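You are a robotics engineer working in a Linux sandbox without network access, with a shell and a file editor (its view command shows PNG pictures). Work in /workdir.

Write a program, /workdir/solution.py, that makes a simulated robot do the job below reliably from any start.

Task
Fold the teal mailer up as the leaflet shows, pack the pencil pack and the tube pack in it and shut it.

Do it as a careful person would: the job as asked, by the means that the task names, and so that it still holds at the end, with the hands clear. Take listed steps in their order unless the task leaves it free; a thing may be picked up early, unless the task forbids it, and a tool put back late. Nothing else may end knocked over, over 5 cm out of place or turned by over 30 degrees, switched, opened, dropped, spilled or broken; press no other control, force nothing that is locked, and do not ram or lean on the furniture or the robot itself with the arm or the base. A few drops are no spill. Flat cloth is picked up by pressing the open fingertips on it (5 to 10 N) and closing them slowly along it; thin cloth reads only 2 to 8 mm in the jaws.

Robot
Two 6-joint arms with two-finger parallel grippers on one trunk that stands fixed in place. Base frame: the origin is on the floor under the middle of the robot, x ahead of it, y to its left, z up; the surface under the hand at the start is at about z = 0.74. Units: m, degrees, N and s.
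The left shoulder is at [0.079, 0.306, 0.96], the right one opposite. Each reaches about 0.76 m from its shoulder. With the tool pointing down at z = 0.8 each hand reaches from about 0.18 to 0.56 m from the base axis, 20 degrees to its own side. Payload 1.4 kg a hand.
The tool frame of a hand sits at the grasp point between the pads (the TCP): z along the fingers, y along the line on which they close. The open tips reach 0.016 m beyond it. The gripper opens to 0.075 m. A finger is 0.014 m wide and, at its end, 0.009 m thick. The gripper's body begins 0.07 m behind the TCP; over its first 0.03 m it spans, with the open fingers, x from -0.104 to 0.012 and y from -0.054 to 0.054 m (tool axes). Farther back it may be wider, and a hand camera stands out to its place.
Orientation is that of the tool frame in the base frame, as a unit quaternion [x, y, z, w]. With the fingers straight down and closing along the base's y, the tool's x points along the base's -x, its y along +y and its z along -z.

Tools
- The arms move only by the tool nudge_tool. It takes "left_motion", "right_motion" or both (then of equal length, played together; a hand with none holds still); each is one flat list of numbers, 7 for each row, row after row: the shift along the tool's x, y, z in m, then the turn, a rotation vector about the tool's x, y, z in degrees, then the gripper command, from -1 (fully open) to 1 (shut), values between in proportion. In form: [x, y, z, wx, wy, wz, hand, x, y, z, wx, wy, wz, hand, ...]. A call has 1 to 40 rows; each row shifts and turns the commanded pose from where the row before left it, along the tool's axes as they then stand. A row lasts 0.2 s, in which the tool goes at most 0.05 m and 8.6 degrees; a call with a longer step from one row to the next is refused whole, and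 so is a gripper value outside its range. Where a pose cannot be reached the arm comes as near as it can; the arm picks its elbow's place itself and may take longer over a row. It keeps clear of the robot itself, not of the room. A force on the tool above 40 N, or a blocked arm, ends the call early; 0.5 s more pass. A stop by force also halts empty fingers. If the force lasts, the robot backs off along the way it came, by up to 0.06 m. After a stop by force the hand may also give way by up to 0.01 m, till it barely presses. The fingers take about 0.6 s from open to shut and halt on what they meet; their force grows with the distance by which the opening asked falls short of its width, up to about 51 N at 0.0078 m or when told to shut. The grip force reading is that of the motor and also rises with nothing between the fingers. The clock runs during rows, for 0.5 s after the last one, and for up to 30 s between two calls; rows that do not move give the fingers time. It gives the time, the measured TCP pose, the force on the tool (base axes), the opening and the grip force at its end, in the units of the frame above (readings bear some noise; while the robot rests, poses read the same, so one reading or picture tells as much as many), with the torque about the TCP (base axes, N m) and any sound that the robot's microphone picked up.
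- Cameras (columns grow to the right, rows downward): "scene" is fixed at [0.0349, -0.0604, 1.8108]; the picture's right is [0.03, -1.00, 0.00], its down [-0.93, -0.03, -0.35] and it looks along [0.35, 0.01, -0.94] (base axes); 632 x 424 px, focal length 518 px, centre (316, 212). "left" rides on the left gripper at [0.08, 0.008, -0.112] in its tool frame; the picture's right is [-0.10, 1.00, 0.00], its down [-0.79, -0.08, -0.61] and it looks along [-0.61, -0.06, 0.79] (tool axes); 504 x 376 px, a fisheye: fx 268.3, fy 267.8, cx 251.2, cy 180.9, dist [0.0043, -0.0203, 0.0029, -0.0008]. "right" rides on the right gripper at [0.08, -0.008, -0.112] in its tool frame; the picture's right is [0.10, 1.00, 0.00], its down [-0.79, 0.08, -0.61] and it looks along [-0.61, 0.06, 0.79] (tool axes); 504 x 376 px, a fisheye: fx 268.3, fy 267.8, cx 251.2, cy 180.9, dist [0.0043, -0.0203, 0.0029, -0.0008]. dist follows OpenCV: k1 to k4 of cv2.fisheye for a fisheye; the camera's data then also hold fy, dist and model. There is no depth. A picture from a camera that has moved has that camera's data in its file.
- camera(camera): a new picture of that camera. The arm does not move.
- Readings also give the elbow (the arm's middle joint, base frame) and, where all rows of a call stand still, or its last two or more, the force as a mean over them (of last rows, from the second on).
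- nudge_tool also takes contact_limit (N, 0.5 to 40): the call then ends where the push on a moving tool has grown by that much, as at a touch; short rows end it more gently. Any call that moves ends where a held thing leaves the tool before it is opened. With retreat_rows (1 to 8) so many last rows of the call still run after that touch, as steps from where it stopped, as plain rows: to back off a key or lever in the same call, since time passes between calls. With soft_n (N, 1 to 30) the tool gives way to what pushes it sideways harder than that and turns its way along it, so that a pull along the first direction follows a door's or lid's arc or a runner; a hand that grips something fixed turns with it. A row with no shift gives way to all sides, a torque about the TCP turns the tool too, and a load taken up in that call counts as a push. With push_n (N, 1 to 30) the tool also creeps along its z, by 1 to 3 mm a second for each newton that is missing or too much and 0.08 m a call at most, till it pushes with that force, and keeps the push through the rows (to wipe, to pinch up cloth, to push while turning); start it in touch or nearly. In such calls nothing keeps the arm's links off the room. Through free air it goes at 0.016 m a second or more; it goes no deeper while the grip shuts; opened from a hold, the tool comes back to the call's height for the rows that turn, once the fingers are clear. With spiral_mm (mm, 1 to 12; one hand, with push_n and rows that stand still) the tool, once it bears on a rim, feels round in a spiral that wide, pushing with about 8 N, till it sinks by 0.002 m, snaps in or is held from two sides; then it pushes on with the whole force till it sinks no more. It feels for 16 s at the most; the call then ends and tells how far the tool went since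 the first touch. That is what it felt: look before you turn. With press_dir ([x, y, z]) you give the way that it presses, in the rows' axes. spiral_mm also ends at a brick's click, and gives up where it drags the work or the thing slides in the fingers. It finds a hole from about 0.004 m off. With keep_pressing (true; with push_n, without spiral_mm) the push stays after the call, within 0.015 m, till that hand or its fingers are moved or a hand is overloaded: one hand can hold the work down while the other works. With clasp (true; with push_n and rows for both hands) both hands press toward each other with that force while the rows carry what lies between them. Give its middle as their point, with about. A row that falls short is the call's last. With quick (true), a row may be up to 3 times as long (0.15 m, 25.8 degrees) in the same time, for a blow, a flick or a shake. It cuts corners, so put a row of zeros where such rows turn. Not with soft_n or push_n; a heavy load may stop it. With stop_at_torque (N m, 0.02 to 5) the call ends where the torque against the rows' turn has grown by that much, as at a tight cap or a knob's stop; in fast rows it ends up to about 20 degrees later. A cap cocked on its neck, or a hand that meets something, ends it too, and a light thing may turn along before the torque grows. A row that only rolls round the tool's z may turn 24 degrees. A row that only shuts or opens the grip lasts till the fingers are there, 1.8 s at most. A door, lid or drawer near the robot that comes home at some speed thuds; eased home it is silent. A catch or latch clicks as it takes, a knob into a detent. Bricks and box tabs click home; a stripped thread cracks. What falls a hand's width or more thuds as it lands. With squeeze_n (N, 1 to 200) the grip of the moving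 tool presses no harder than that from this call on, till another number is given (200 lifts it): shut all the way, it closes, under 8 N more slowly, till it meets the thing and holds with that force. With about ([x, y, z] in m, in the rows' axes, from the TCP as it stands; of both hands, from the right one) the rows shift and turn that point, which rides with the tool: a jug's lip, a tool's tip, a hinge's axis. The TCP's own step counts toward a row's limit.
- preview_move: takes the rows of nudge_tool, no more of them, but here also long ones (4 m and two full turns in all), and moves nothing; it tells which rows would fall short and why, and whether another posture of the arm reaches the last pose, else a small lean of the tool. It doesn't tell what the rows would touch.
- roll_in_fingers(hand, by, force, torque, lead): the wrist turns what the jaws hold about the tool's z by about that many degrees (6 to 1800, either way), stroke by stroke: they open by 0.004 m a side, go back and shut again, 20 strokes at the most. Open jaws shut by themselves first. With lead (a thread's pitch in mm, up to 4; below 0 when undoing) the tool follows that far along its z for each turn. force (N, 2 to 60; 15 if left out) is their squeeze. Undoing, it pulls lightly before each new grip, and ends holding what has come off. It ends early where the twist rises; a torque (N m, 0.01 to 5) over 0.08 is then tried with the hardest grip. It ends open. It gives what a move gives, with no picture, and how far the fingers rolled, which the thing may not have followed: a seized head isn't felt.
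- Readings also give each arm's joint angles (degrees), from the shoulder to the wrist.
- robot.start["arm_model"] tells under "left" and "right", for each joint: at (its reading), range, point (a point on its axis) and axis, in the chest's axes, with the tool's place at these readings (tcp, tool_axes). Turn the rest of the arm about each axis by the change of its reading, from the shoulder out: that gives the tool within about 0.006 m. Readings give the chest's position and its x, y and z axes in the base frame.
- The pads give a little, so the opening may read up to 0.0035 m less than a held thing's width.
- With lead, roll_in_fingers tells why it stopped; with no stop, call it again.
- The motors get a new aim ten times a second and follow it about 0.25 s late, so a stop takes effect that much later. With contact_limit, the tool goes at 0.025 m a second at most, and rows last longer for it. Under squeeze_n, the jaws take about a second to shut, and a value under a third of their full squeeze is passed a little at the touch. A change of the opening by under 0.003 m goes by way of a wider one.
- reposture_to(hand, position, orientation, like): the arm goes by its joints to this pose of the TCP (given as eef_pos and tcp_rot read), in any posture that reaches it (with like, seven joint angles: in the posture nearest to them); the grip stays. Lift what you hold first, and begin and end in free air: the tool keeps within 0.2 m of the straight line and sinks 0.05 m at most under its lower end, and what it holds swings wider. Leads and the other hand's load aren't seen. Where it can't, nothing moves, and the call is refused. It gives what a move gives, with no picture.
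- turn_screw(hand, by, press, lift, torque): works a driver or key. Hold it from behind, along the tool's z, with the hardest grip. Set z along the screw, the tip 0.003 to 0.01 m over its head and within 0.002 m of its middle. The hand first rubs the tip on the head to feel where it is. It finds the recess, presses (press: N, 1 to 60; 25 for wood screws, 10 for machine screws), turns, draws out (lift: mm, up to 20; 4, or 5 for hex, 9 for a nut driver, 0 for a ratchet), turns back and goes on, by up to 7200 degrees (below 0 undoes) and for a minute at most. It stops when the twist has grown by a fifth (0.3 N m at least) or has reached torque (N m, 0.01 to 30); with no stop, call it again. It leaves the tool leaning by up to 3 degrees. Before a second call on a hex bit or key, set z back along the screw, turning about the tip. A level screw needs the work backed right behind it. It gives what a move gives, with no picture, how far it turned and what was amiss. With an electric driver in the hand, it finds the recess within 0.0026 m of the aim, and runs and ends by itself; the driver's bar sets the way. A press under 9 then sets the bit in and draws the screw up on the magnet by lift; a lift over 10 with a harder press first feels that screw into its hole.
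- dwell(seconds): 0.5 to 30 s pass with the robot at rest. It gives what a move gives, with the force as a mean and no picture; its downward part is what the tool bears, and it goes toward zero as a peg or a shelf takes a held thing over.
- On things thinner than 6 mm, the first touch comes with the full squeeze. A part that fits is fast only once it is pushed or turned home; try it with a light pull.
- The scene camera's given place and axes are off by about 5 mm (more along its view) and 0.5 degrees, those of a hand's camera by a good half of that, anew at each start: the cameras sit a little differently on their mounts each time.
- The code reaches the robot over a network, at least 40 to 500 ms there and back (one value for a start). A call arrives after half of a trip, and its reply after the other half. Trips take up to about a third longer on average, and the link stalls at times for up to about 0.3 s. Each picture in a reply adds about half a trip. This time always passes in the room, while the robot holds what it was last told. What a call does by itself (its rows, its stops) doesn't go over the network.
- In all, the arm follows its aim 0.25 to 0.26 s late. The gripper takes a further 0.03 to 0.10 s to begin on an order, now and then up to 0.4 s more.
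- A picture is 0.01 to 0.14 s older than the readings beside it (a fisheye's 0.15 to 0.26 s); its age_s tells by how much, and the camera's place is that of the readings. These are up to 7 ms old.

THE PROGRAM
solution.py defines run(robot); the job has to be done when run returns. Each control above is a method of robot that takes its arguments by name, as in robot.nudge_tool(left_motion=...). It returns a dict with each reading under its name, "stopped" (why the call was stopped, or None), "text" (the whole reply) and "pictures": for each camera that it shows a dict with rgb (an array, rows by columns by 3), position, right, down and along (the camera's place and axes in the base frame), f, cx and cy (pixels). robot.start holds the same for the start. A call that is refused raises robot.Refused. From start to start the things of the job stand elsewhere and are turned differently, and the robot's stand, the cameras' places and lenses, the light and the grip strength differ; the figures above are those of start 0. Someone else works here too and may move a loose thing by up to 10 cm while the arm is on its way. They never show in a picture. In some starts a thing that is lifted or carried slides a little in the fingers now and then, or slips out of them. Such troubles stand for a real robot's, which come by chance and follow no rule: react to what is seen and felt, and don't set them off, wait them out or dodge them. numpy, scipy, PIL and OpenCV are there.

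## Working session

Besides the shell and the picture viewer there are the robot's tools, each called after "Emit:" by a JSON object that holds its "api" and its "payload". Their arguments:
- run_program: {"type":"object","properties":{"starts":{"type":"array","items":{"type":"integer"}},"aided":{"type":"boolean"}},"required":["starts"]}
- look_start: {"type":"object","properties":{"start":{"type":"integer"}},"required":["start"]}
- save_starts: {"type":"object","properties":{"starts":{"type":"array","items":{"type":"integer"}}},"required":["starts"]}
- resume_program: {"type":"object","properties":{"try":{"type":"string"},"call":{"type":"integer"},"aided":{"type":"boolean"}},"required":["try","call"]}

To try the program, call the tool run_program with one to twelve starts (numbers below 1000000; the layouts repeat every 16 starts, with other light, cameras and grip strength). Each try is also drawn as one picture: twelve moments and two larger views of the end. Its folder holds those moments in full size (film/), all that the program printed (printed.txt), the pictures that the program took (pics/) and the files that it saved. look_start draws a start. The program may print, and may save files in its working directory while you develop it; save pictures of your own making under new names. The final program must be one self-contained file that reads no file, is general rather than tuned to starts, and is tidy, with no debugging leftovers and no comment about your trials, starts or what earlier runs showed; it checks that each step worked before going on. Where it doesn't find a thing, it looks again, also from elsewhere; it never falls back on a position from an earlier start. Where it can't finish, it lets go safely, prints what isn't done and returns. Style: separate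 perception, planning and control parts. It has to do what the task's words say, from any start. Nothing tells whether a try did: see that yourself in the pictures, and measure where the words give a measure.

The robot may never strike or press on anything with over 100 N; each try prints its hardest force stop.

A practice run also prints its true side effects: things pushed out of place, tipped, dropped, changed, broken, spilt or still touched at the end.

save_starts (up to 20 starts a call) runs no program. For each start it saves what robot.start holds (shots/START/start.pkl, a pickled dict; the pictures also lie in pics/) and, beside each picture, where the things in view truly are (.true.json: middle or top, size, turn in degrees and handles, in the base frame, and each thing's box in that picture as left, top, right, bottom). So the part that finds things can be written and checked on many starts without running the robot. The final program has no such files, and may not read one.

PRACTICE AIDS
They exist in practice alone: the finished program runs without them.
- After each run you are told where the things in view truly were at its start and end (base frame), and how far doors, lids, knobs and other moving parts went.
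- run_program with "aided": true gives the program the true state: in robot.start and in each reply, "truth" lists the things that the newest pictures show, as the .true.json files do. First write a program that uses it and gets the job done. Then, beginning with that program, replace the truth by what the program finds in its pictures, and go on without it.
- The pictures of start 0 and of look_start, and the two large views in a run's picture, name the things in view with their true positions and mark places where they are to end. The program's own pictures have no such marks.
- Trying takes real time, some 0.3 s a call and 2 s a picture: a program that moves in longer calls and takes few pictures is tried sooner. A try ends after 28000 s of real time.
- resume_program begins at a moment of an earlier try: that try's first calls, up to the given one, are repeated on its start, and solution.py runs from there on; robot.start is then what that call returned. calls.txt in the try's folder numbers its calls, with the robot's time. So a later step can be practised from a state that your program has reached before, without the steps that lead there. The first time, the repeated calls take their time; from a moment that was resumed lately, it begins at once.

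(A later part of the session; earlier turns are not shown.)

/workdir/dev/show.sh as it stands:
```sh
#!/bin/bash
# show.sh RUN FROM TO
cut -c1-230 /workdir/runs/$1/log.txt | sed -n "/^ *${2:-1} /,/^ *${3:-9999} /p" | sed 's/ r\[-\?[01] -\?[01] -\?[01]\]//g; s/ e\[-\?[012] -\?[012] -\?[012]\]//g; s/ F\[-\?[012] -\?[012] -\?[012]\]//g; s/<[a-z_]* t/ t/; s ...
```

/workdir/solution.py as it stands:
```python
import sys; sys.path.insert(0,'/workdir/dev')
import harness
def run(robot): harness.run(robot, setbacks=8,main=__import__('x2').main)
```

```bash
cd /workdir; dev/show.sh 084_start57 228 247 | cut -c1-200; echo; dev/show.sh 084_start51 350 361 | cut -c1-200
```

```text
   228 LOOK right approach:8<turn_ears good n145 s0.82 a0.96 dM[6 -2 -0]  ['front ear+'] 5.2s
229 turn_ears:12 t584/1194 [376 11 -88]  |L[-82 -7 11] e[-3 -0 -1] F[-1 2 8] w9.3 g38 |R[116 -77 19] w0.2 g41 
230 turn_ears:12 t585/1195 [376 11 -88] fe+=24 |L[-82 -7 11] e[-3 -0 -1] F[-1 2 7] w9.3 g38 |R[118 -48 19] w0.2 g41 
231 turn_ears:12 t588/1198 [375 11 -88] fe+=171 |L[-82 -8 11] e[-3 -1 -1] F[2 2 7] w9.3 g37 |R[57 -40 18] e[-1 -8 -1] r[-2 0 1] w0.2 g41 
232 turn_ears:12 t591/1201 [375 11 -88] fe+=88 |L[-82 -8 11] e[-3 -0 -1] F[0 2 8] w9.3 g38 |R[125 -8 76] w0.2 g41 
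   233 LOOK right turn_ears:13<roll_side good n167 s0.83 a0.97 dM[5 0 -0]   3.1s
234 approach:7 t597/1218 [375 11 -88]  |L[-81 -9 11] e[-3 -1 -1] F[1 2 8] w9.3 g38 |R[240 -11 57] e[0 -1 -3] w0.2 g41 
   235 LOOK right approach:8<roll_wall good n139 s0.86 a0.97 dM[5 -1 -1]   2.2s
236 roll_wall:5 t600/1228 [374 11 -88]  |L[-81 -9 11] F[-0 1 7] w9.3 g37 |R[227 -12 12] w0.2 g41 
237 roll_wall:6 t602/1231 [371 11 -90]tilt8  |L[-84 -8 12] e[-3 -1 -1] w9.3 g38 
238 roll_wall:7 t604/1233 [371 11 -90]tilt9 in+=2 out+=5 |R[192 -10 21] w0.2 g40 
239 roll_wall:8 t606/1235 [372 6 -90]tilt1 in+=7 out+=16 top+=8 |L[-77 -9 11] F[-1 -1 11] w9.3 g38 
240 roll_wall:11 t608/1240 [372 6 -90] be+=90 fe+=90 in+=12 out+=90 top+=28 |L[-78 -8 11] F[0 -1 11] w9.3 g38 |R[97 -8 66] e[3 2 2] F[4 -2 4] w35.9 
241 roll_wall:12 t610/1243 [372 6 -90] top+=91 |L[-78 -8 11] F[1 0 10] w9.3 g38 |R[80 -9 46] e[6 1 -3] F[2 -1 4] w45.5 
242 let_go:6 t613/1247 [372 6 -90]  |L[-78 -26 90] w29.9 
243 retire:5 t616/1251 [372 6 -90]  |L[-387 -68 234] w74.7 
244 roll_wall:13 t619/1256 [377 15 -89] front=89 fe+=93 in+=103 top+=70 |R[80 -5 26] e[-8 5 6] r[1 2 0] F[-1 1 3] w16.6 g6 
245 let_go:6 t622/1260 [330 7 -86]tilt43 be+=89 fe+=89 in+=76 out+=87 |R[70 -24 100] e[-2 -1 -4] w29.6 g1 
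246 stands:3 t626/1265 [304 -104 6]tilt50 in+=100 lid=-43 out+=89 top+=73 |R[81 -1 114] w9.7 g58 
   247 CHOOSE right stands:4<side_wall [-1564, -1435] n6 s0.04 a0.19 dM[82 102 -95]

350 shut:4 t872/1692 [398 14 -98]tilt3 lid=50 pen[1 -4 17 -1 3]in tub[5 -1 34 -0 3]in |L[-60 2 93] w3.6 g51 
351 shut:4 t875/1695 [389 83 -84]tilt7 lid=21 wing-=157 pen[2 -0 17 -3 7]in tub[8 0 35 -3 7]in |L[-125 -23 117] w15.3 g2 
352 retire:5 t881/1699 [382 84 -81] lid=8 wing-=104 pen[2 -0 11 -2 0]in tub[8 3 28 -2 0]in |L[-349 -144 233] w75.0 
353 is_shut:4 t884/1701 [382 84 -81]  |R[160 0 78] w75.1 
   354 CHOOSE right is_shut:5<shut [-106, -190, -185, -184] n19 s0.38 a0.65 dM[59 2 -17]
SETBACK choose:9 the right hand's camera does not find the mailer
355 let_go:6 t896/1717 [382 84 -81]  |R[193 1 160] w75.1 
356 retire:5 t898/1719 [382 84 -81]  |R[425 -33 233] w75.1 
357 retire:5 t900/1720 [382 84 -81]  |L[-229 -129 232] w75.0 |R[304 -51 235] w75.1 
   358 LOOK left survey:4 sound n35 s0.55 a0.79 dM[-9 -7 -179] lid 34/8 tuck 74/49 ['front'] 9.2s
   359 LOOK right survey:4 BAD n17 s0.76 a0.80 dM[-2 -10 -179] lid 44/8 tuck 74/49  6.1s
360 retire:5 t918/1756 [382 84 -81]  |R[-461 153 236] w75.1 
SETBACK route:3 the left hand cannot reach [ 0.372 -0.051  0.915]
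361 retire:5 t920/1758 [382 84 -81]  |L[309 22 235] w75.0 
```

```bash
cd /workdir; ls; wc -l src/*; cat dev/mk.sh; cat dev/build.py
```

```text
dev
old
pics
runs
shots
solution.py
src
start0
tmp
      0 src/__pycache__
    264 src/a_geometry.py
    175 src/b1_finding.py
    173 src/b2_planning.py
    300 src/b3_strokes.py
    214 src/b4_plans.py
    431 src/b_perception.py
    214 src/c_control.py
    536 src/d_skills.py
    252 src/e_job.py
   2559 total
#!/bin/bash
# usage: mk.sh "until=2, setbacks=0"
cd /workdir; python dev/build.py
cat > solution.py <<E2
import sys; sys.path.insert(0,'/workdir/dev')
import harness
def run(robot): harness.run(robot, $1)
E2
cd dev; python -c "import harness"
import re,sys
parts=['a_geometry','b_perception','b1_finding','b2_planning','b3_strokes','b4_plans','c_control','d_skills','e_job']
out=''
for p in parts:
    t=re.sub(r'^from \w+ import \*\n','',open(f'/workdir/src/{p}.py').read(),flags=re.M).strip('\n')
    out+=t+'\n\n\n'
out=out.rstrip('\n')+'\n'
for f in sys.argv[1:] or ['/workdir/dev/program.py']: open(f,'w').write(out)
print(len(out.splitlines()),'lines')wc: src/__pycache__: Is a directory
```

```bash
cd /workdir; cat src/a_geometry.py src/b_perception.py
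```

```text
"""Fold the teal mailer, pack the two packs in it and shut it."""
import contextlib
import copy
import itertools
import math

import cv2
import numpy as np
from scipy.ndimage import map_coordinates, median_filter
from scipy.optimize import least_squares
from scipy.spatial import ConvexHull, cKDTree
from scipy.spatial.transform import Rotation

# ======================================================================================
# Geometry
# ======================================================================================

HANDS = ("left", "right")
SIDE = {"left": 1.0, "right": -1.0}
OTHER = {"left": "right", "right": "left"}
EX, EY, UP = np.eye(3)
MM = 1e-3
TABLE = 0.74
TIP = 0.016


def sind(a):
    return np.sin(np.radians(a))


def cosd(a):
    return np.cos(np.radians(a))


def wrap(a, period=360.0):
    return (a + period / 2) % period - period / 2


def unit(v):
    v = np.asarray(v, float)
    return v / (np.linalg.norm(v, axis=-1, keepdims=True) + 1e-12)


def exp_rot(v):
    t = float(np.sqrt(v[0] ** 2 + v[1] ** 2 + v[2] ** 2)) + 1e-12
    k = np.array([[0, -v[2], v[1]], [v[2], 0, -v[0]], [-v[1], v[0], 0]]) / t
    return np.eye(3) + np.sin(t) * k + (1 - np.cos(t)) * k @ k


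def log_rot(R):
    return Rotation.from_matrix(R).as_rotvec()


def turn(axis, degrees):
    return exp_rot(unit(axis) * np.radians(degrees))


def pose(p=(0, 0, 0), R=np.eye(3)):
    T = np.eye(4)
    T[:3, :3], T[:3, 3] = R, p
    return T


def inverse(T):
    return pose(-T[:3, :3].T @ T[:3, 3], T[:3, :3].T)


def apply(T, points):
    return np.asarray(points, float) @ T[:3, :3].T + T[:3, 3]


def shifted(T, d):
    return pose(T[:3, 3] + d, T[:3, :3])


def nudged(T, twist):
    """T shifted by twist[:3] and turned about its own origin by twist[3:], in outer axes."""
    return pose(T[:3, 3] + twist[:3], exp_rot(twist[3:]) @ T[:3, :3])


def frame(z, x):
    z = unit(z)
    x = unit(x - z * np.dot(x, z))
    return np.column_stack([x, np.cross(z, x), z])


def table_pose(x, y, yaw):
    return pose([x, y, TABLE], turn(UP, yaw))


def yaw_of(T):
    return float(np.degrees(np.arctan2(T[1, 0], T[0, 0])))


def between(A, B, t):
    R = A[:3, :3] @ exp_rot(t * log_rot(A[:3, :3].T @ B[:3, :3]))
    return pose(A[:3, 3] * (1 - t) + B[:3, 3] * t, R)


def steps(A, B, shift, degrees):
    angle = np.degrees(np.linalg.norm(log_rot(A[:3, :3].T @ B[:3, :3])))
    return max(1, int(np.ceil(max(np.linalg.norm(A[:3, 3] - B[:3, 3]) / shift, angle / degrees) - 1e-9)))


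class Kinematics:
    """One arm's joint chain, all joints at zero, and its closed-form inverse."""

    LOW = np.radians([-148, -88, 2, -88, 2, -118])
    HIGH = np.radians([173, 118, 175, 88, 178, 118])

    def __init__(self, hand):
        s = self.side = SIDE[hand]
        y = 0.3 * s
        self.shoulder = np.array([0.06, y, 0.96])
        self.points = np.array([[0.06, y, 0.92], [0.08, y, 0.96], [0.08, y, 1.224],
                                [0.02, y, 1.469], [0.02, y, 1.543], [0.02, y, 1.543]])
        self.axes = np.array([[0, 0, -s], [0, 1, 0], [0, 1, 0], [0, 1, 0], [-s, 0, 0], [0, 1, 0]], float)
        self.tool = pose([0.064, y - s * 0.1663, 1.543], [[1, 0, 0], [0, 0, -s], [0, s, 0]])

    def chain(self, q):
        """The tool pose, and a point on each joint's axis with that axis."""
        T, points, axes = np.eye(4), [], []
        for p, a, angle in zip(self.points, self.axes, q):
            points.append(apply(T, p))
            axes.append(T[:3, :3] @ a)
            R = exp_rot(a * angle)
            T = T @ pose(p - R @ p, R)
        return T @ self.tool, np.array(points), np.array(axes)

    def forward(self, q):
        return self.chain(q)[0]

    def jacobian(self, q):
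        T, points, axes = self.chain(q)
        return np.vstack([np.cross(axes, T[:3, 3] - points).T, axes.T])

    def solve(self, T):
        """Joint angles for a tool pose, or None beyond the arm's length."""
        s = self.side
        x, z = T[:3, 0].tolist(), T[:3, 2].tolist()
        wrist = (T[:3, 3] - 0.1663 * T[:3, 2] - 0.044 * T[:3, 0] - self.shoulder).tolist()
        azimuth = math.atan2(wrist[1], wrist[0])
        ca, sa = math.cos(azimuth), math.sin(azimuth)
        pitch = math.atan2(ca * z[0] + sa * z[1], z[2]) % (2 * math.pi)
        cp, sp = math.cos(pitch), math.sin(pitch)
        r, h = math.hypot(wrist[0], wrist[1]) - 0.02 - 0.074 * sp, wrist[2] - 0.074 * cp
        upper, fore, crank = 0.264, math.hypot(0.06, 0.245), math.atan2(0.06, 0.245)
        c = (r * r + h * h - upper ** 2 - fore ** 2) / (2 * upper * fore)
        if abs(c) > 1:
            return None
        elbow = math.acos(c)
        lift = math.atan2(r, h) - math.atan2(fore * math.sin(elbow), upper + fore * c)
        sway = math.acos(min(max(s * (sa * z[0] - ca * z[1]), -1), 1))
        ahead, aside = ca * x[0] + sa * x[1], ca * x[1] - sa * x[0]
        roll = math.atan2(-s * aside * math.sin(sway) - (sp * ahead + cp * x[2]) * math.cos(sway), cp * ahead - sp * x[2])
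        return np.array([-s * azimuth, lift, elbow + crank, pitch - lift - elbow - crank, sway, roll])

    def slack(self, q):
        """Degrees left to the nearest joint limit or to a stretched elbow."""
        return math.degrees(min(np.minimum(q - self.LOW, self.HIGH - q).min(), q[2] - 0.5))

    def margin(self, T):
        q = self.solve(T)
        return -90.0 if q is None else self.slack(q)


KINEMATICS = {hand: Kinematics(hand) for hand in HANDS}


# ======================================================================================
# The mailer: u runs along its length, v toward the lid, w up
# ======================================================================================

CARD = 3 * MM
HALF_LENGTH = 88 * MM
TAG, HAND_AT = {1: "+", -1: "-"}, {1: "right", -1: "left"}
SPANS = {"lid": (-60, 100), "front ear": (-25, 105), "back ear": (-60, 105), "wing": (-20, 180)}


class Panel:
    """A convex piece of the blank. Its outline (mm) begins and ends on its crease."""

    def __init__(self, name, parent, outward, outline, creases=()):
        self.name, self.parent = name, parent
        self.span = np.radians(SPANS.get(name.strip("+-"), (-8, 120)))
        self.outline = np.column_stack([np.array(outline) * MM, np.zeros(len(outline))])
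        self.hinge = (self.outline[0] + self.outline[-1]) / 2
        self.axis = np.cross([*outward, 0.0], UP)
        self.middle = self.outline.mean(0)
        self.along = unit(np.roll(self.outline, -1, 0) - self.outline)
        self.normals = np.cross(self.along, UP)
        self.normals *= np.sign(((self.outline - self.middle) * self.normals).sum(1))[:, None]
        self.creases = {len(outline) - 1, *creases}

    def contains(self, points, margin=0.0):
        return (points @ self.normals.T - (self.outline * self.normals).sum(1) < margin).all(-1)


def _panels():
    def symmetric(half):
        return half + [(-u, v) for u, v in reversed(half)]

    corner = [(49 + 22 * cosd(a), 238 + 22 * sind(a)) for a in (0, 30, 60, 90)]
    panels = [
        Panel("floor", None, (1, 0), symmetric([(88, -51.5), (88, 51.5)]), (0, 1, 2)),
        Panel("front", "floor", (0, -1), symmetric([(85, -51.5), (85, -109.5)]), (0, 2)),
        Panel("back", "floor", (0, 1), symmetric([(85, 51.5), (85, 109.5)]), (0, 1, 2)),
        Panel("lid", "back", (0, 1), symmetric([(77, 109.5), (77, 209)]), (0, 1, 2)),
        Panel("tuck", "lid", (0, 1), symmetric([(71, 209)] + corner)),
    ]
    ear = [(85, 55), (130, 55), (130, 92), (108, 107), (85, 107)]
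    wing = [(77, 114), (85, 116), (95, 121), (105, 129), (115, 140), (125, 154), (125, 186), (77, 203)]
    for s, tag in TAG.items():
        def add(name, parent, outline, creases=()):
            panels.append(Panel(name + tag, parent, (s, 0), [(s * u, v) for u, v in outline], creases))

        add("front ear", "front", [(u, -v) for u, v in ear])
        add("back ear", "back", ear)
        add("wing", "lid", wing)
        add("outer", "floor", [(88, -53), (146.3, -53), (146.3, 53), (88, 53)], (1,))
        add("top", "outer" + tag, [(146.3, -49.5), (153, -49.5), (153, 49.5), (146.3, 49.5)], (1,))
        add("inner", "top" + tag, [(153, -49.5), (209.5, -47), (209.5, 47), (153, 49.5)])
    return panels


PANELS = _panels()
INDEX = {panel.name: k for k, panel in enumerate(PANELS)}
PARENT = [INDEX.get(panel.parent, -1) for panel in PANELS]


def panel_poses(M, angles):
    """For each panel, the motion from the flat blank's mid-plane to its place; angles in radians."""
    poses = [M @ pose([0, 0, CARD / 2])]
    for panel, parent, angle in zip(PANELS[1:], PARENT[1:], angles):
        R = exp_rot(panel.axis * angle)
        poses.append(poses[parent] @ pose(panel.hinge - R @ panel.hinge, R))
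    return np.array(poses)


def carried_by():
    """Which panels (rows) each crease (columns) carries."""
    table = np.zeros((len(PANELS), len(PANELS)), bool)
    for k in range(1, len(PANELS)):
        table[k] = table[PARENT[k]]
        table[k, k] = True
    return table[:, 1:]


CARRIED = carried_by()


def _panel_samples(panel, spacing=12 * MM):
    low, high = panel.outline.min(0), panel.outline.max(0)
    grid = np.array([[u, v, 0] for u in np.arange(low[0], high[0], 2 * spacing) for v in np.arange(low[1], high[1], 2 * spacing)])
    borders = [np.linspace(a, b, int(np.linalg.norm(b - a) / spacing) + 1, endpoint=False)
               for a, b in zip(panel.outline, np.roll(panel.outline, -1, 0))]
    return np.vstack([grid[panel.contains(grid)]] + borders)


PANEL_SAMPLES = [_panel_samples(panel) for panel in PANELS]


def mailer_points(M, angles):
    return np.vstack([apply(T, samples) for T, samples in zip(panel_poses(M, angles), PANEL_SAMPLES)])
from a_geometry import *
# ======================================================================================
# Perception
# ======================================================================================

TEAL = 0.3


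class Picture:
    """A picture with its camera model and the colour channels that the fits use."""

    def __init__(self, data):
        self.rgb = np.asarray(data["rgb"])
        left, _, right = np.linalg.svd(np.column_stack([data["right"], data["down"], data["along"]]))
        self.given = pose(data["position"], left @ right)
        self.focal = np.array([data["f"], data.get("fy", data["f"])], float)
        self.centre = np.array([data["cx"], data["cy"]], float)
        self.dist = np.array(data["dist"]) if data.get("model") == "fisheye" else None
        colour = cv2.GaussianBlur(self.rgb.astype(np.float32), (0, 0), 0.6)
        self.grey = colour.mean(2)
        self.shade = np.log(self.grey + 12)
        cyan = (colour[..., 1] + colour[..., 2]) / 2
        self.chroma = cyan - colour[..., 0]
        self.teal = self.chroma / (cyan + 12)

    def _stretch(self, t):
        k, t2 = self.dist, t * t
        return 1 + t2 * (k[0] + t2 * (k[1] + t2 * (k[2] + t2 * k[3])))

    def project(self, T, points):
        X = (np.asarray(points, float) - T[:3, 3]) @ T[:3, :3]
        if self.dist is None:
            return X[..., :2] / np.maximum(X[..., 2:], 1e-3) * self.focal + self.centre
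        r = np.linalg.norm(X[..., :2], axis=-1, keepdims=True) + 1e-12
        t = np.minimum(np.arctan2(r, X[..., 2:]), 1.7)
        return X[..., :2] / r * t * self._stretch(t) * self.focal + self.centre

    def rays(self, T, pixels):
        m = (np.asarray(pixels, float) - self.centre) / self.focal
        if self.dist is None:
            return unit(np.concatenate([m, np.ones(m.shape[:-1] + (1,))], -1)) @ T[:3, :3].T
        t = d = np.linalg.norm(m, axis=-1, keepdims=True) + 1e-12
        for _ in range(8):
            t = d / self._stretch(t)
        return np.concatenate([m / d * np.sin(t), np.cos(t)], -1) @ T[:3, :3].T

    def on_level(self, T, pixels, height):
        rays = self.rays(T, pixels)
        return T[:3, 3] + rays * (height - T[2, 3]) / np.minimum(rays[..., 2:], -1e-3)

    def grid(self, step):
        return np.dstack(np.indices(self.grey.shape)[::-1])[step // 2::step, step // 2::step]

    @staticmethod
    def read(channel, pixels, outside=0.0):
        return map_coordinates(channel, [pixels[..., 1], pixels[..., 0]], order=1, cval=outside)


def nominal_mount(hand):
    s = SIDE[hand]
    return pose([0.0803, s * 0.0078, -0.1116], frame([-0.6091, -s * 0.0598, 0.7908], np.array([-s * 0.0977, 0.9952, 0])))


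def find_mount(picture, hand):
    """Where the camera sits on its gripper, from the outline of the open fingers."""
    outlines = (([[5, 3.33, 18.57], [5, 8.37, -9.78], [5, 27.06, -55]], (8, 8), 1),
                ([[-2.85, 0, 18.57], [-40.74, 2.28, -20], [-60.83, 4.41, -40]], (8, 4), -1),
                ([[4, 0, 18.57], [4, 3.33, 18.57]], (2,), 1))
    points, tangents = [], []
    for s in (1, -1):
        for corners, counts, sense in outlines:
            corners = np.array(corners, float)
            for a, b, count in zip(corners[:-1], corners[1:], counts):
                for t in np.arange(1, count + 1) / (count + 1):
                    points.append((a + (b - a) * t + [0, 37.5, 0]) * [MM, s * MM, MM])
                    tangents.append(unit((b - a) * sense * s * [1, s, 1]))
    points, tangents = np.array(points), np.array(tangents)
    scale = np.array([3 * MM] * 3 + [np.radians(0.25)] * 3)
    nominal, x = nominal_mount(hand), np.zeros(6)
    for reach in (14, 10, 6, 3, 3):
        T = nudged(nominal, x * scale)
        pixels = picture.project(T, points)
        normals = unit((picture.project(T, points + tangents * MM) - pixels)[:, ::-1] * [1, -1])
        t = np.arange(-reach - 1, reach + 1.01, 0.25)
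        profile = picture.read(picture.grey, pixels[:, None] + t[:, None] * normals[:, None])
        rise = profile[:, 8:] - profile[:, :-8]
        best, top = rise.argmax(1), rise.max(1)
        good = (top > 25) & (best > 0) & (best < rise.shape[1] - 1)
        weight = np.maximum(rise - 0.6 * top[:, None], 0) * (abs(np.arange(rise.shape[1]) - best[:, None]) < 8)
        found = pixels + normals * ((weight @ t[4:-4]) / (weight.sum(1) + 1e-9))[:, None]

        def misfit(y):
            gaps = ((picture.project(nudged(nominal, y * scale), points) - found) * normals).sum(1)
            return np.concatenate([gaps * good / 0.3, y])

        x = least_squares(misfit, x, loss="soft_l1", f_scale=2).x
    return nudged(nominal, x * scale)


def gripper_solids(opening):
    """Convex pieces of a gripper in its tool frame, each as its corner points."""
    finger = np.array([[6, 0, 19], [6, 4, 19], [-5, 0, 19], [-5, 4, 19], [6, 28, -57], [6, 0, -57], [0, 28, -72], [0, 0, -72],
                       [-42, 0, -20], [-42, 10, -20], [-100, 0, -52], [-100, 22, -57]]) * MM
    body = np.array([[x, y, z] for x in (-104, 8) for y in (-52, 52) for z in (-70, -100)]) * MM
    return [(finger + [0, opening / 2, 0]) * [1, s, 1] for s in (1, -1)] + [body]


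def robot_mask(picture, camera, arms, own=None):
    """True where the picture is clear of the robot. arms: hand -> (joint angles, tool pose, opening)."""
< truncated lines 374-421 >
..., endpoint=False)
                   for a, b in zip(panel.outline, np.roll(panel.outline, -1, 0))]) for panel in PANELS]


def fill(shape, polygons):
    mask = np.zeros(shape, np.uint8)
    for polygon in polygons:
        cv2.fillPoly(mask, [np.round(np.clip(polygon, -2000, 2000) * 8).astype(np.int32)], 1, shift=3)
    return mask


def cast(poses, eye, rays):
    """For rays from the eye, the distance to each panel's near face (infinite where it is missed)."""
    depth = np.full((len(rays), len(PANELS)), np.inf)
    for k, (panel, T) in enumerate(zip(PANELS, poses)):
        origin, local = (eye - T[:3, 3]) @ T[:3, :3], rays @ T[:3, :3]
        t = (np.sign(origin[2]) * CARD / 2 - origin[2]) / (local[:, 2] + 1e-12)
        hit = (t > 0) & panel.contains(origin + t[:, None] * local)
        depth[hit, k] = t[hit]
    return depth


class Outline:
    """The borders of the mailer's teal faces that a camera should see."""

    def __init__(self, picture, camera, poses, clear):
        eye = camera[:3, 3]
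        facing = ((eye - poses[:, :3, 3]) * poses[:, :3, 2]).sum(1)
        R, sense = poses[EDGE_PANEL, :3, :3], np.sign(facing)[EDGE_PANEL]
        points = np.einsum("nij,nj->ni", R, EDGE_POINT + np.outer(sense, UP) * CARD / 2) + poses[EDGE_PANEL, :3, 3]
        pixels = picture.project(camera, points)
        outward = picture.project(camera, points + np.einsum("nij,nj->ni", R, EDGE_NORMAL) * MM) - pixels
        along = picture.project(camera, points + np.einsum("nij,nj->ni", R, EDGE_ALONG) * MM) - pixels
        normals = unit(along[:, ::-1] * [1, -1])
        spread = (outward * normals).sum(1)
        normals *= np.sign(spread)[:, None]
        rows = np.arange(len(points))
        inside = cast(poses, eye, picture.rays(camera, pixels - 2 * normals))
        beyond = cast(poses, eye, picture.rays(camera, pixels + 3 * normals))
        own = inside[rows, EDGE_PANEL]
        open_air = np.isinf(beyond.min(1))
        crease = EDGE_JOINED >= 0
        covered = beyond.min(1) < np.linalg.norm(points - eye, axis=1) - 6 * MM
        keep = np.isfinite(own) & (own <= inside.min(1) + 1e-4) & ~covered & (abs(spread) > 0.05)
        keep &= open_air | ~crease & (beyond.min(1) > own + 8 * MM)
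        free = clear.astype(np.float32)
        keep &= (picture.read(free, pixels - 2 * normals) > 0.99) & (picture.read(free, pixels + 2 * normals) > 0.99)
        self.panel, self.points, self.pixels = EDGE_PANEL[keep], points[keep], pixels[keep]
        self.normals, self.open_air, self.crease = normals[keep], open_air[keep], crease[keep]
        self.weight = np.minimum(np.linalg.norm(along[keep], axis=1), 1.0) * np.where(self.crease, 0.4, 1.0)
        moved = picture.project(camera, self.points[:, None] + np.eye(3) * 1e-5) - self.pixels[:, None]
        self.gain = np.einsum("nij,nj->ni", moved, self.normals) / 1e-5

    def response(self, picture, clear, reach):
        """How much each place on each border's normal looks like the end of a teal face."""
        t = np.arange(-reach - 3, reach + 3.01, 0.5)
        line = self.pixels[:, None] + t[:, None] * self.normals[:, None]
        teal, chroma, shade = (picture.read(c, line) for c in (picture.teal, picture.chroma, picture.shade))
        free = picture.read(clear.astype(np.float32), line)[:, 6:-6] > 0.99
        inner, outer = teal[:, 2:-10], np.minimum(teal[:, 8:-4], teal[:, 11:-1])
        fall = (chroma[:, 4:-8] - chroma[:, 8:-4]) / (np.maximum(chroma[:, 2:-10], 0) + 8)
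        ends = np.clip(fall, 0, 1) * np.clip((inner - outer) / 0.25, 0, 1)
        step = np.clip(abs(shade[:, 4:-8] - shade[:, 8:-4]) * 1.5, 0, 0.5) * ~self.open_air[:, None]
        strength = np.maximum(ends, step) * np.clip((np.minimum(inner, teal[:, :-12]) - 0.15) / 0.1, 0, 1)
        return t[6:-6], strength * free


class Belief:
    """Gaussian belief about the mailer's place and creases, and the errors of arms and scene camera."""

    PLACE, ANGLES, SCENE, SIZE = slice(0, 6), slice(6, 22), slice(34, 40), 46
    JOINTS = {"left": slice(22, 28), "right": slice(28, 34)}
    LOCAL = slice(40, 46)
    LOCAL_SPREAD = np.array([2.5 * MM] * 3 + [np.radians(0.5)] * 3)

    def __init__(self):
        self.x = np.zeros(self.SIZE)
        spread = np.zeros(self.SIZE)
        spread[self.PLACE] = [0.02, 0.02, 0.3 * MM, 0.002, 0.002, 0.1]
        spread[self.ANGLES] = np.radians(0.3)
        spread[22:34] = np.radians([1, 1.5, 1.5, 2, 1.5, 1.5] * 2)
        spread[self.SCENE] = [5 * MM, 5 * MM, 10 * MM] + [np.radians(0.5)] * 3
        spread[self.LOCAL] = self.LOCAL_SPREAD
        self.P = np.diag(spread ** 2)

    def place(self, x=None):
        p = (self.x if x is None else x)[self.PLACE]
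        return pose(p[:3] + [0, 0, TABLE], exp_rot([p[3], p[4], 0]) @ exp_rot([0, 0, p[5]]))

    def angle(self, name):
        return float(np.degrees(self.x[self.ANGLES][INDEX[name] - 1]))

    def points(self):
        return mailer_points(self.place(), self.x[self.ANGLES])

    def loosen(self, k, value, spread):
        self.x[k] = value
        self.P[k, :], self.P[:, k] = 0, 0
        self.P[k, k] = spread ** 2

    def expect_angle(self, name, degrees, spread):
        self.loosen(self.ANGLES.start + INDEX[name] - 1, np.radians(degrees), np.radians(spread))

    def expect_place(self, M, shift, degrees):
        values = (M[0, 3], M[1, 3], 0, 0, 0, np.radians(yaw_of(M)))
        for k, spread in enumerate((shift, shift, 0.3 * MM, 0.004, 0.004, np.radians(degrees))):
            self.loosen(k, values[k], spread)

    def disturb(self, shift, degrees):
        for k, spread in ((0, shift), (1, shift), (5, np.radians(degrees))):
            self.P[k, k] += spread ** 2

    def tool(self, hand, q, x=None):
        x = self.x if x is None else x
        return nudged(KINEMATICS[hand].forward(q + x[self.JOINTS[hand]]), x[self.LOCAL])


class View:
    """A picture, the arms' joint angles and openings as it was taken, and the hand and mount of its camera."""

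    def __init__(self, picture, arms, hand=None, mount=None):
        self.picture, self.arms, self.hand, self.mount = picture, arms, hand, mount


class Sighting:
    """One view, to be explained by a state near the belief."""

    def __init__(self, belief, view, room):
        self.belief = belief = copy.deepcopy(belief)
        self.picture, self.hand, self.mount = view.picture, view.hand, view.mount
        self.q = view.arms[self.hand][0] if self.hand else None
        for k, spread in zip(range(belief.LOCAL.start, belief.SIZE), belief.LOCAL_SPREAD):
            belief.loosen(k, 0.0, spread)
        arms = {h: (q + belief.x[belief.JOINTS[h]], belief.tool(h, q), opening) for h, (q, opening) in view.arms.items()}
        camera = self.camera(belief.x)
        self.free, leaflet = robot_mask(self.picture, camera, arms, self.hand), room.leaflet
        packs = [cv2.convexHull(self.picture.project(camera, corners).astype(np.float32))[:, 0]
                 for corners in room.solids(belief.place()) if ((corners - camera[:3, 3]) @ camera[:3, 2]).min() > 0]
        self.clear = self.free & (cv2.dilate(fill(self.free.shape, packs), np.ones((11, 11))) == 0)
        ground = self.picture.on_level(camera, self.picture.grid(4), TABLE)[..., :2]
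        table = (ground[..., 0] < 0.95) & (abs(ground[..., 1]) < 0.9)
        if len(leaflet):
            faces = ConvexHull(np.vstack([leaflet, leaflet + 9 * (leaflet - camera[:2, 3])])).equations
            table &= (ground @ faces[:, :2].T + faces[:, 2]).max(2) > 0
        self.table = cv2.resize(table.astype(np.uint8), self.clear.shape[::-1], interpolation=cv2.INTER_NEAREST) > 0

    def camera(self, x):
        if self.hand:
            return self.belief.tool(self.hand, self.q, x) @ self.mount
        return nudged(self.picture.given, x[Belief.SCENE])

    def outline(self, x):
        """The visible borders at state x, and how far each moves across itself per unit of the state."""
        b, camera = self.belief, self.camera(x)
        poses = panel_poses(b.place(x), x[b.ANGLES])
        o = Outline(self.picture, camera, poses, self.clear)

        def about(origin):
            return np.hstack([o.gain, np.cross(o.points - origin, o.gain)])

        J = np.zeros((len(o.points), b.SIZE))
        J[:, b.PLACE] = about(b.place(x)[:3, 3])
        for k, panel in enumerate(PANELS[1:], 1):
            moment = np.cross(o.points - apply(poses[k], panel.hinge), o.gain)
            J[:, b.ANGLES.start + k - 1] = moment @ (poses[k][:3, :3] @ panel.axis) * CARRIED[o.panel, k - 1]
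        if self.hand:
            J[:, b.LOCAL] = -about(b.tool(self.hand, self.q, x)[:3, 3])
            J[:, b.JOINTS[self.hand]] = J[:, b.LOCAL] @ KINEMATICS[self.hand].jacobian(self.q + x[b.JOINTS[self.hand]])
        else:
            J[:, b.SCENE] = -about(camera[:3, 3])
        return o, J

    def search(self, x, random, trials=150):
        """The best of many guesses, each built by trusting a few edges in turn."""
        o, J = self.outline(x)
        if len(J) < 10:
            return x
        P0 = self.belief.P
        reach = float(np.clip(np.ceil(2.5 * np.sqrt(((J @ P0) * J).sum(1).max())), 4, 70))
        t, strength = o.response(self.picture, self.clear, reach)
        peaks = strength * (strength >= np.roll(strength, 1, 1)) * (strength >= np.roll(strength, -1, 1)) * (strength > 0.2)
        wide = cv2.GaussianBlur(cv2.dilate(np.minimum(strength * 2, 1).astype(np.float32), np.ones((1, 3))), (9, 1), 2)
        rows, best, best_score = np.arange(len(J)), x, -np.inf
        information = np.linalg.inv(P0)
        for _ in range(trials):
            d, P = self.belief.x - x, P0.copy()
            for _ in range(14):
                variance = ((J @ P) * J).sum(1) + 1
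                i = random.choice(len(J), p=np.minimum(variance, 30) / np.minimum(variance, 30).sum())
                odds = peaks[i] * np.exp(-0.5 * (t - J[i] @ d) ** 2 / variance[i])
                if random.random() * (odds.sum() + 0.03) < odds.sum():
                    gain = P @ J[i] / variance[i]
                    d = d + gain * (random.choice(t, p=odds / odds.sum()) - J[i] @ d)
                    P -= np.outer(gain, gain) * variance[i]
            column = np.clip(np.round((J @ d - t[0]) * 2).astype(int), 0, len(t) - 1)
            off = x + d - self.belief.x
            score = wide[rows, column] @ o.weight - 0.5 * off @ information @ off
            if score > best_score:
                best, best_score = x + d, score
        return best

    def refine(self, x, widths=(4, 3, 2, 1.5, 1, 1)):
        """Pull the borders onto the nearest edges; gives the state, its covariance and each border's match."""
        information = np.linalg.inv(self.belief.P)
        for width in widths:
            o, J = self.outline(x)
            t, strength = o.response(self.picture, self.clear, 3 * width + 1)
            best = (strength * np.exp(-0.5 * (t / (1.5 * width)) ** 2)).argmax(1)
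            top = strength[np.arange(len(J)), best]
            near = np.maximum(strength - 0.6 * top[:, None], 0) * (abs(t - t[best][:, None]) <= 1.5)
            gap = near @ t / (near.sum(1) + 1e-9)
            found = np.clip(top * 4 - 0.4, 0, 1)
            d = np.zeros(len(x))
            for _ in range(3):
                match = found / (1 + ((gap - J @ d) / width) ** 2)
                w = match * o.weight / 1.5 ** 2
                A = information + J.T @ (J * w[:, None])
                d = np.linalg.solve(A, J.T @ (w * gap) + information @ (self.belief.x - x))
            x = x + d
        return x, np.linalg.inv(A), o, match

    def silhouette(self, x):
        """The areas (m2) where picture and state both show the mailer, and where only one of them does."""
        b, camera = self.belief, self.camera(x)
        poses = panel_poses(b.place(x), x[b.ANGLES])
        drawn = fill(self.clear.shape, [self.picture.project(camera, apply(T, rim)) for T, rim in zip(poses, RIMS)]) > 0
        teal = self.picture.teal > TEAL
        differ = (drawn & ~teal | teal & ~drawn & self.table) & self.clear
        differ = cv2.morphologyEx(differ.astype(np.uint8), cv2.MORPH_OPEN, np.ones((3, 3)))
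        pixel = (np.linalg.norm(camera[:3, 3] - b.place(x)[:3, 3]) / self.picture.focal[0]) ** 2
        return (drawn & teal & self.clear).sum() * pixel, differ.sum() * pixel

    def merit(self, x):
        """How well a state explains the picture's edges and its teal."""
        b, camera = self.belief, self.camera(x)
        o = Outline(self.picture, camera, panel_poses(b.place(x), x[b.ANGLES]), self.clear)
        t, strength = o.response(self.picture, self.clear, 5)
        found = (np.minimum(strength * 2.5, 1) * np.exp(-0.5 * (t / 3) ** 2)).max(1)
        return (found - 0.4) @ o.weight - self.silhouette(x)[1] / (40 * MM * MM)

    def scan(self, x, k):
        """The state with the one crease k turned to where it best explains the picture."""
        mean, spread = self.belief.x[k], np.sqrt(self.belief.P[k, k])
        low, high = np.clip(mean + np.array([-2.5, 2.5]) * spread, *PANELS[k - Belief.ANGLES.start + 1].span)
        options = np.tile(x, (int((high - low) / np.radians(5)) + 2, 1))
        options[:, k] = np.linspace(low, high, len(options))
        return max(options, key=lambda y: self.merit(y) - ((y[k] - mean) / spread) ** 2)

    def fit(self, random):
        """Explain the picture; creases that are hardly known are first tried all along their range."""
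        b = self.belief
        vague = [k for k in range(b.ANGLES.start, b.ANGLES.stop) if b.P[k, k] > np.radians(11) ** 2]
        guesses = [self.refine(self.search(b.x, random), (4, 3))[0] for _ in range(3)]
        x = max(guesses, key=self.merit)
        for k in vague + vague[:-1]:
            x = self.scan(x, k)
        guesses = [self.refine(x), self.refine(self.search(x, random, 60))]
        return Fit(self, *max(guesses, key=lambda guess: self.merit(guess[0])))


class Fit:
    """A state found in a picture, its covariance, and whether it can be trusted."""

    def __init__(self, sighting, x, P, outline, match):
        self.sighting, self.x, self.P, self.outline, self.match = sighting, x, P, outline, match
        shared, differing = sighting.silhouette(x)
        self.agreement = shared / (shared + differing + 1e-9)
        self.support = outline.weight @ (match > 0.4)
        self.share = self.support / (outline.weight.sum() + 1e-9)
        self.merit = sighting.merit(x)
        self.sound = self.support > 25 and self.agreement > 0.75 and self.share > (0.35 if self.agreement > 0.95 else 0.5)
        self.good = self.sound and self.share > 0.65 and self.agreement > 0.93
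        self.camera = sighting.camera(x)
        shown, found = (np.bincount(outline.panel, outline.weight * outline.open_air * w, len(PANELS)) for w in (1, match > 0.4))
        self.amiss = [panel.name for panel, a, b in zip(PANELS[1:], shown[1:], found[1:]) if a > 5 and b < 0.35 * a]
```

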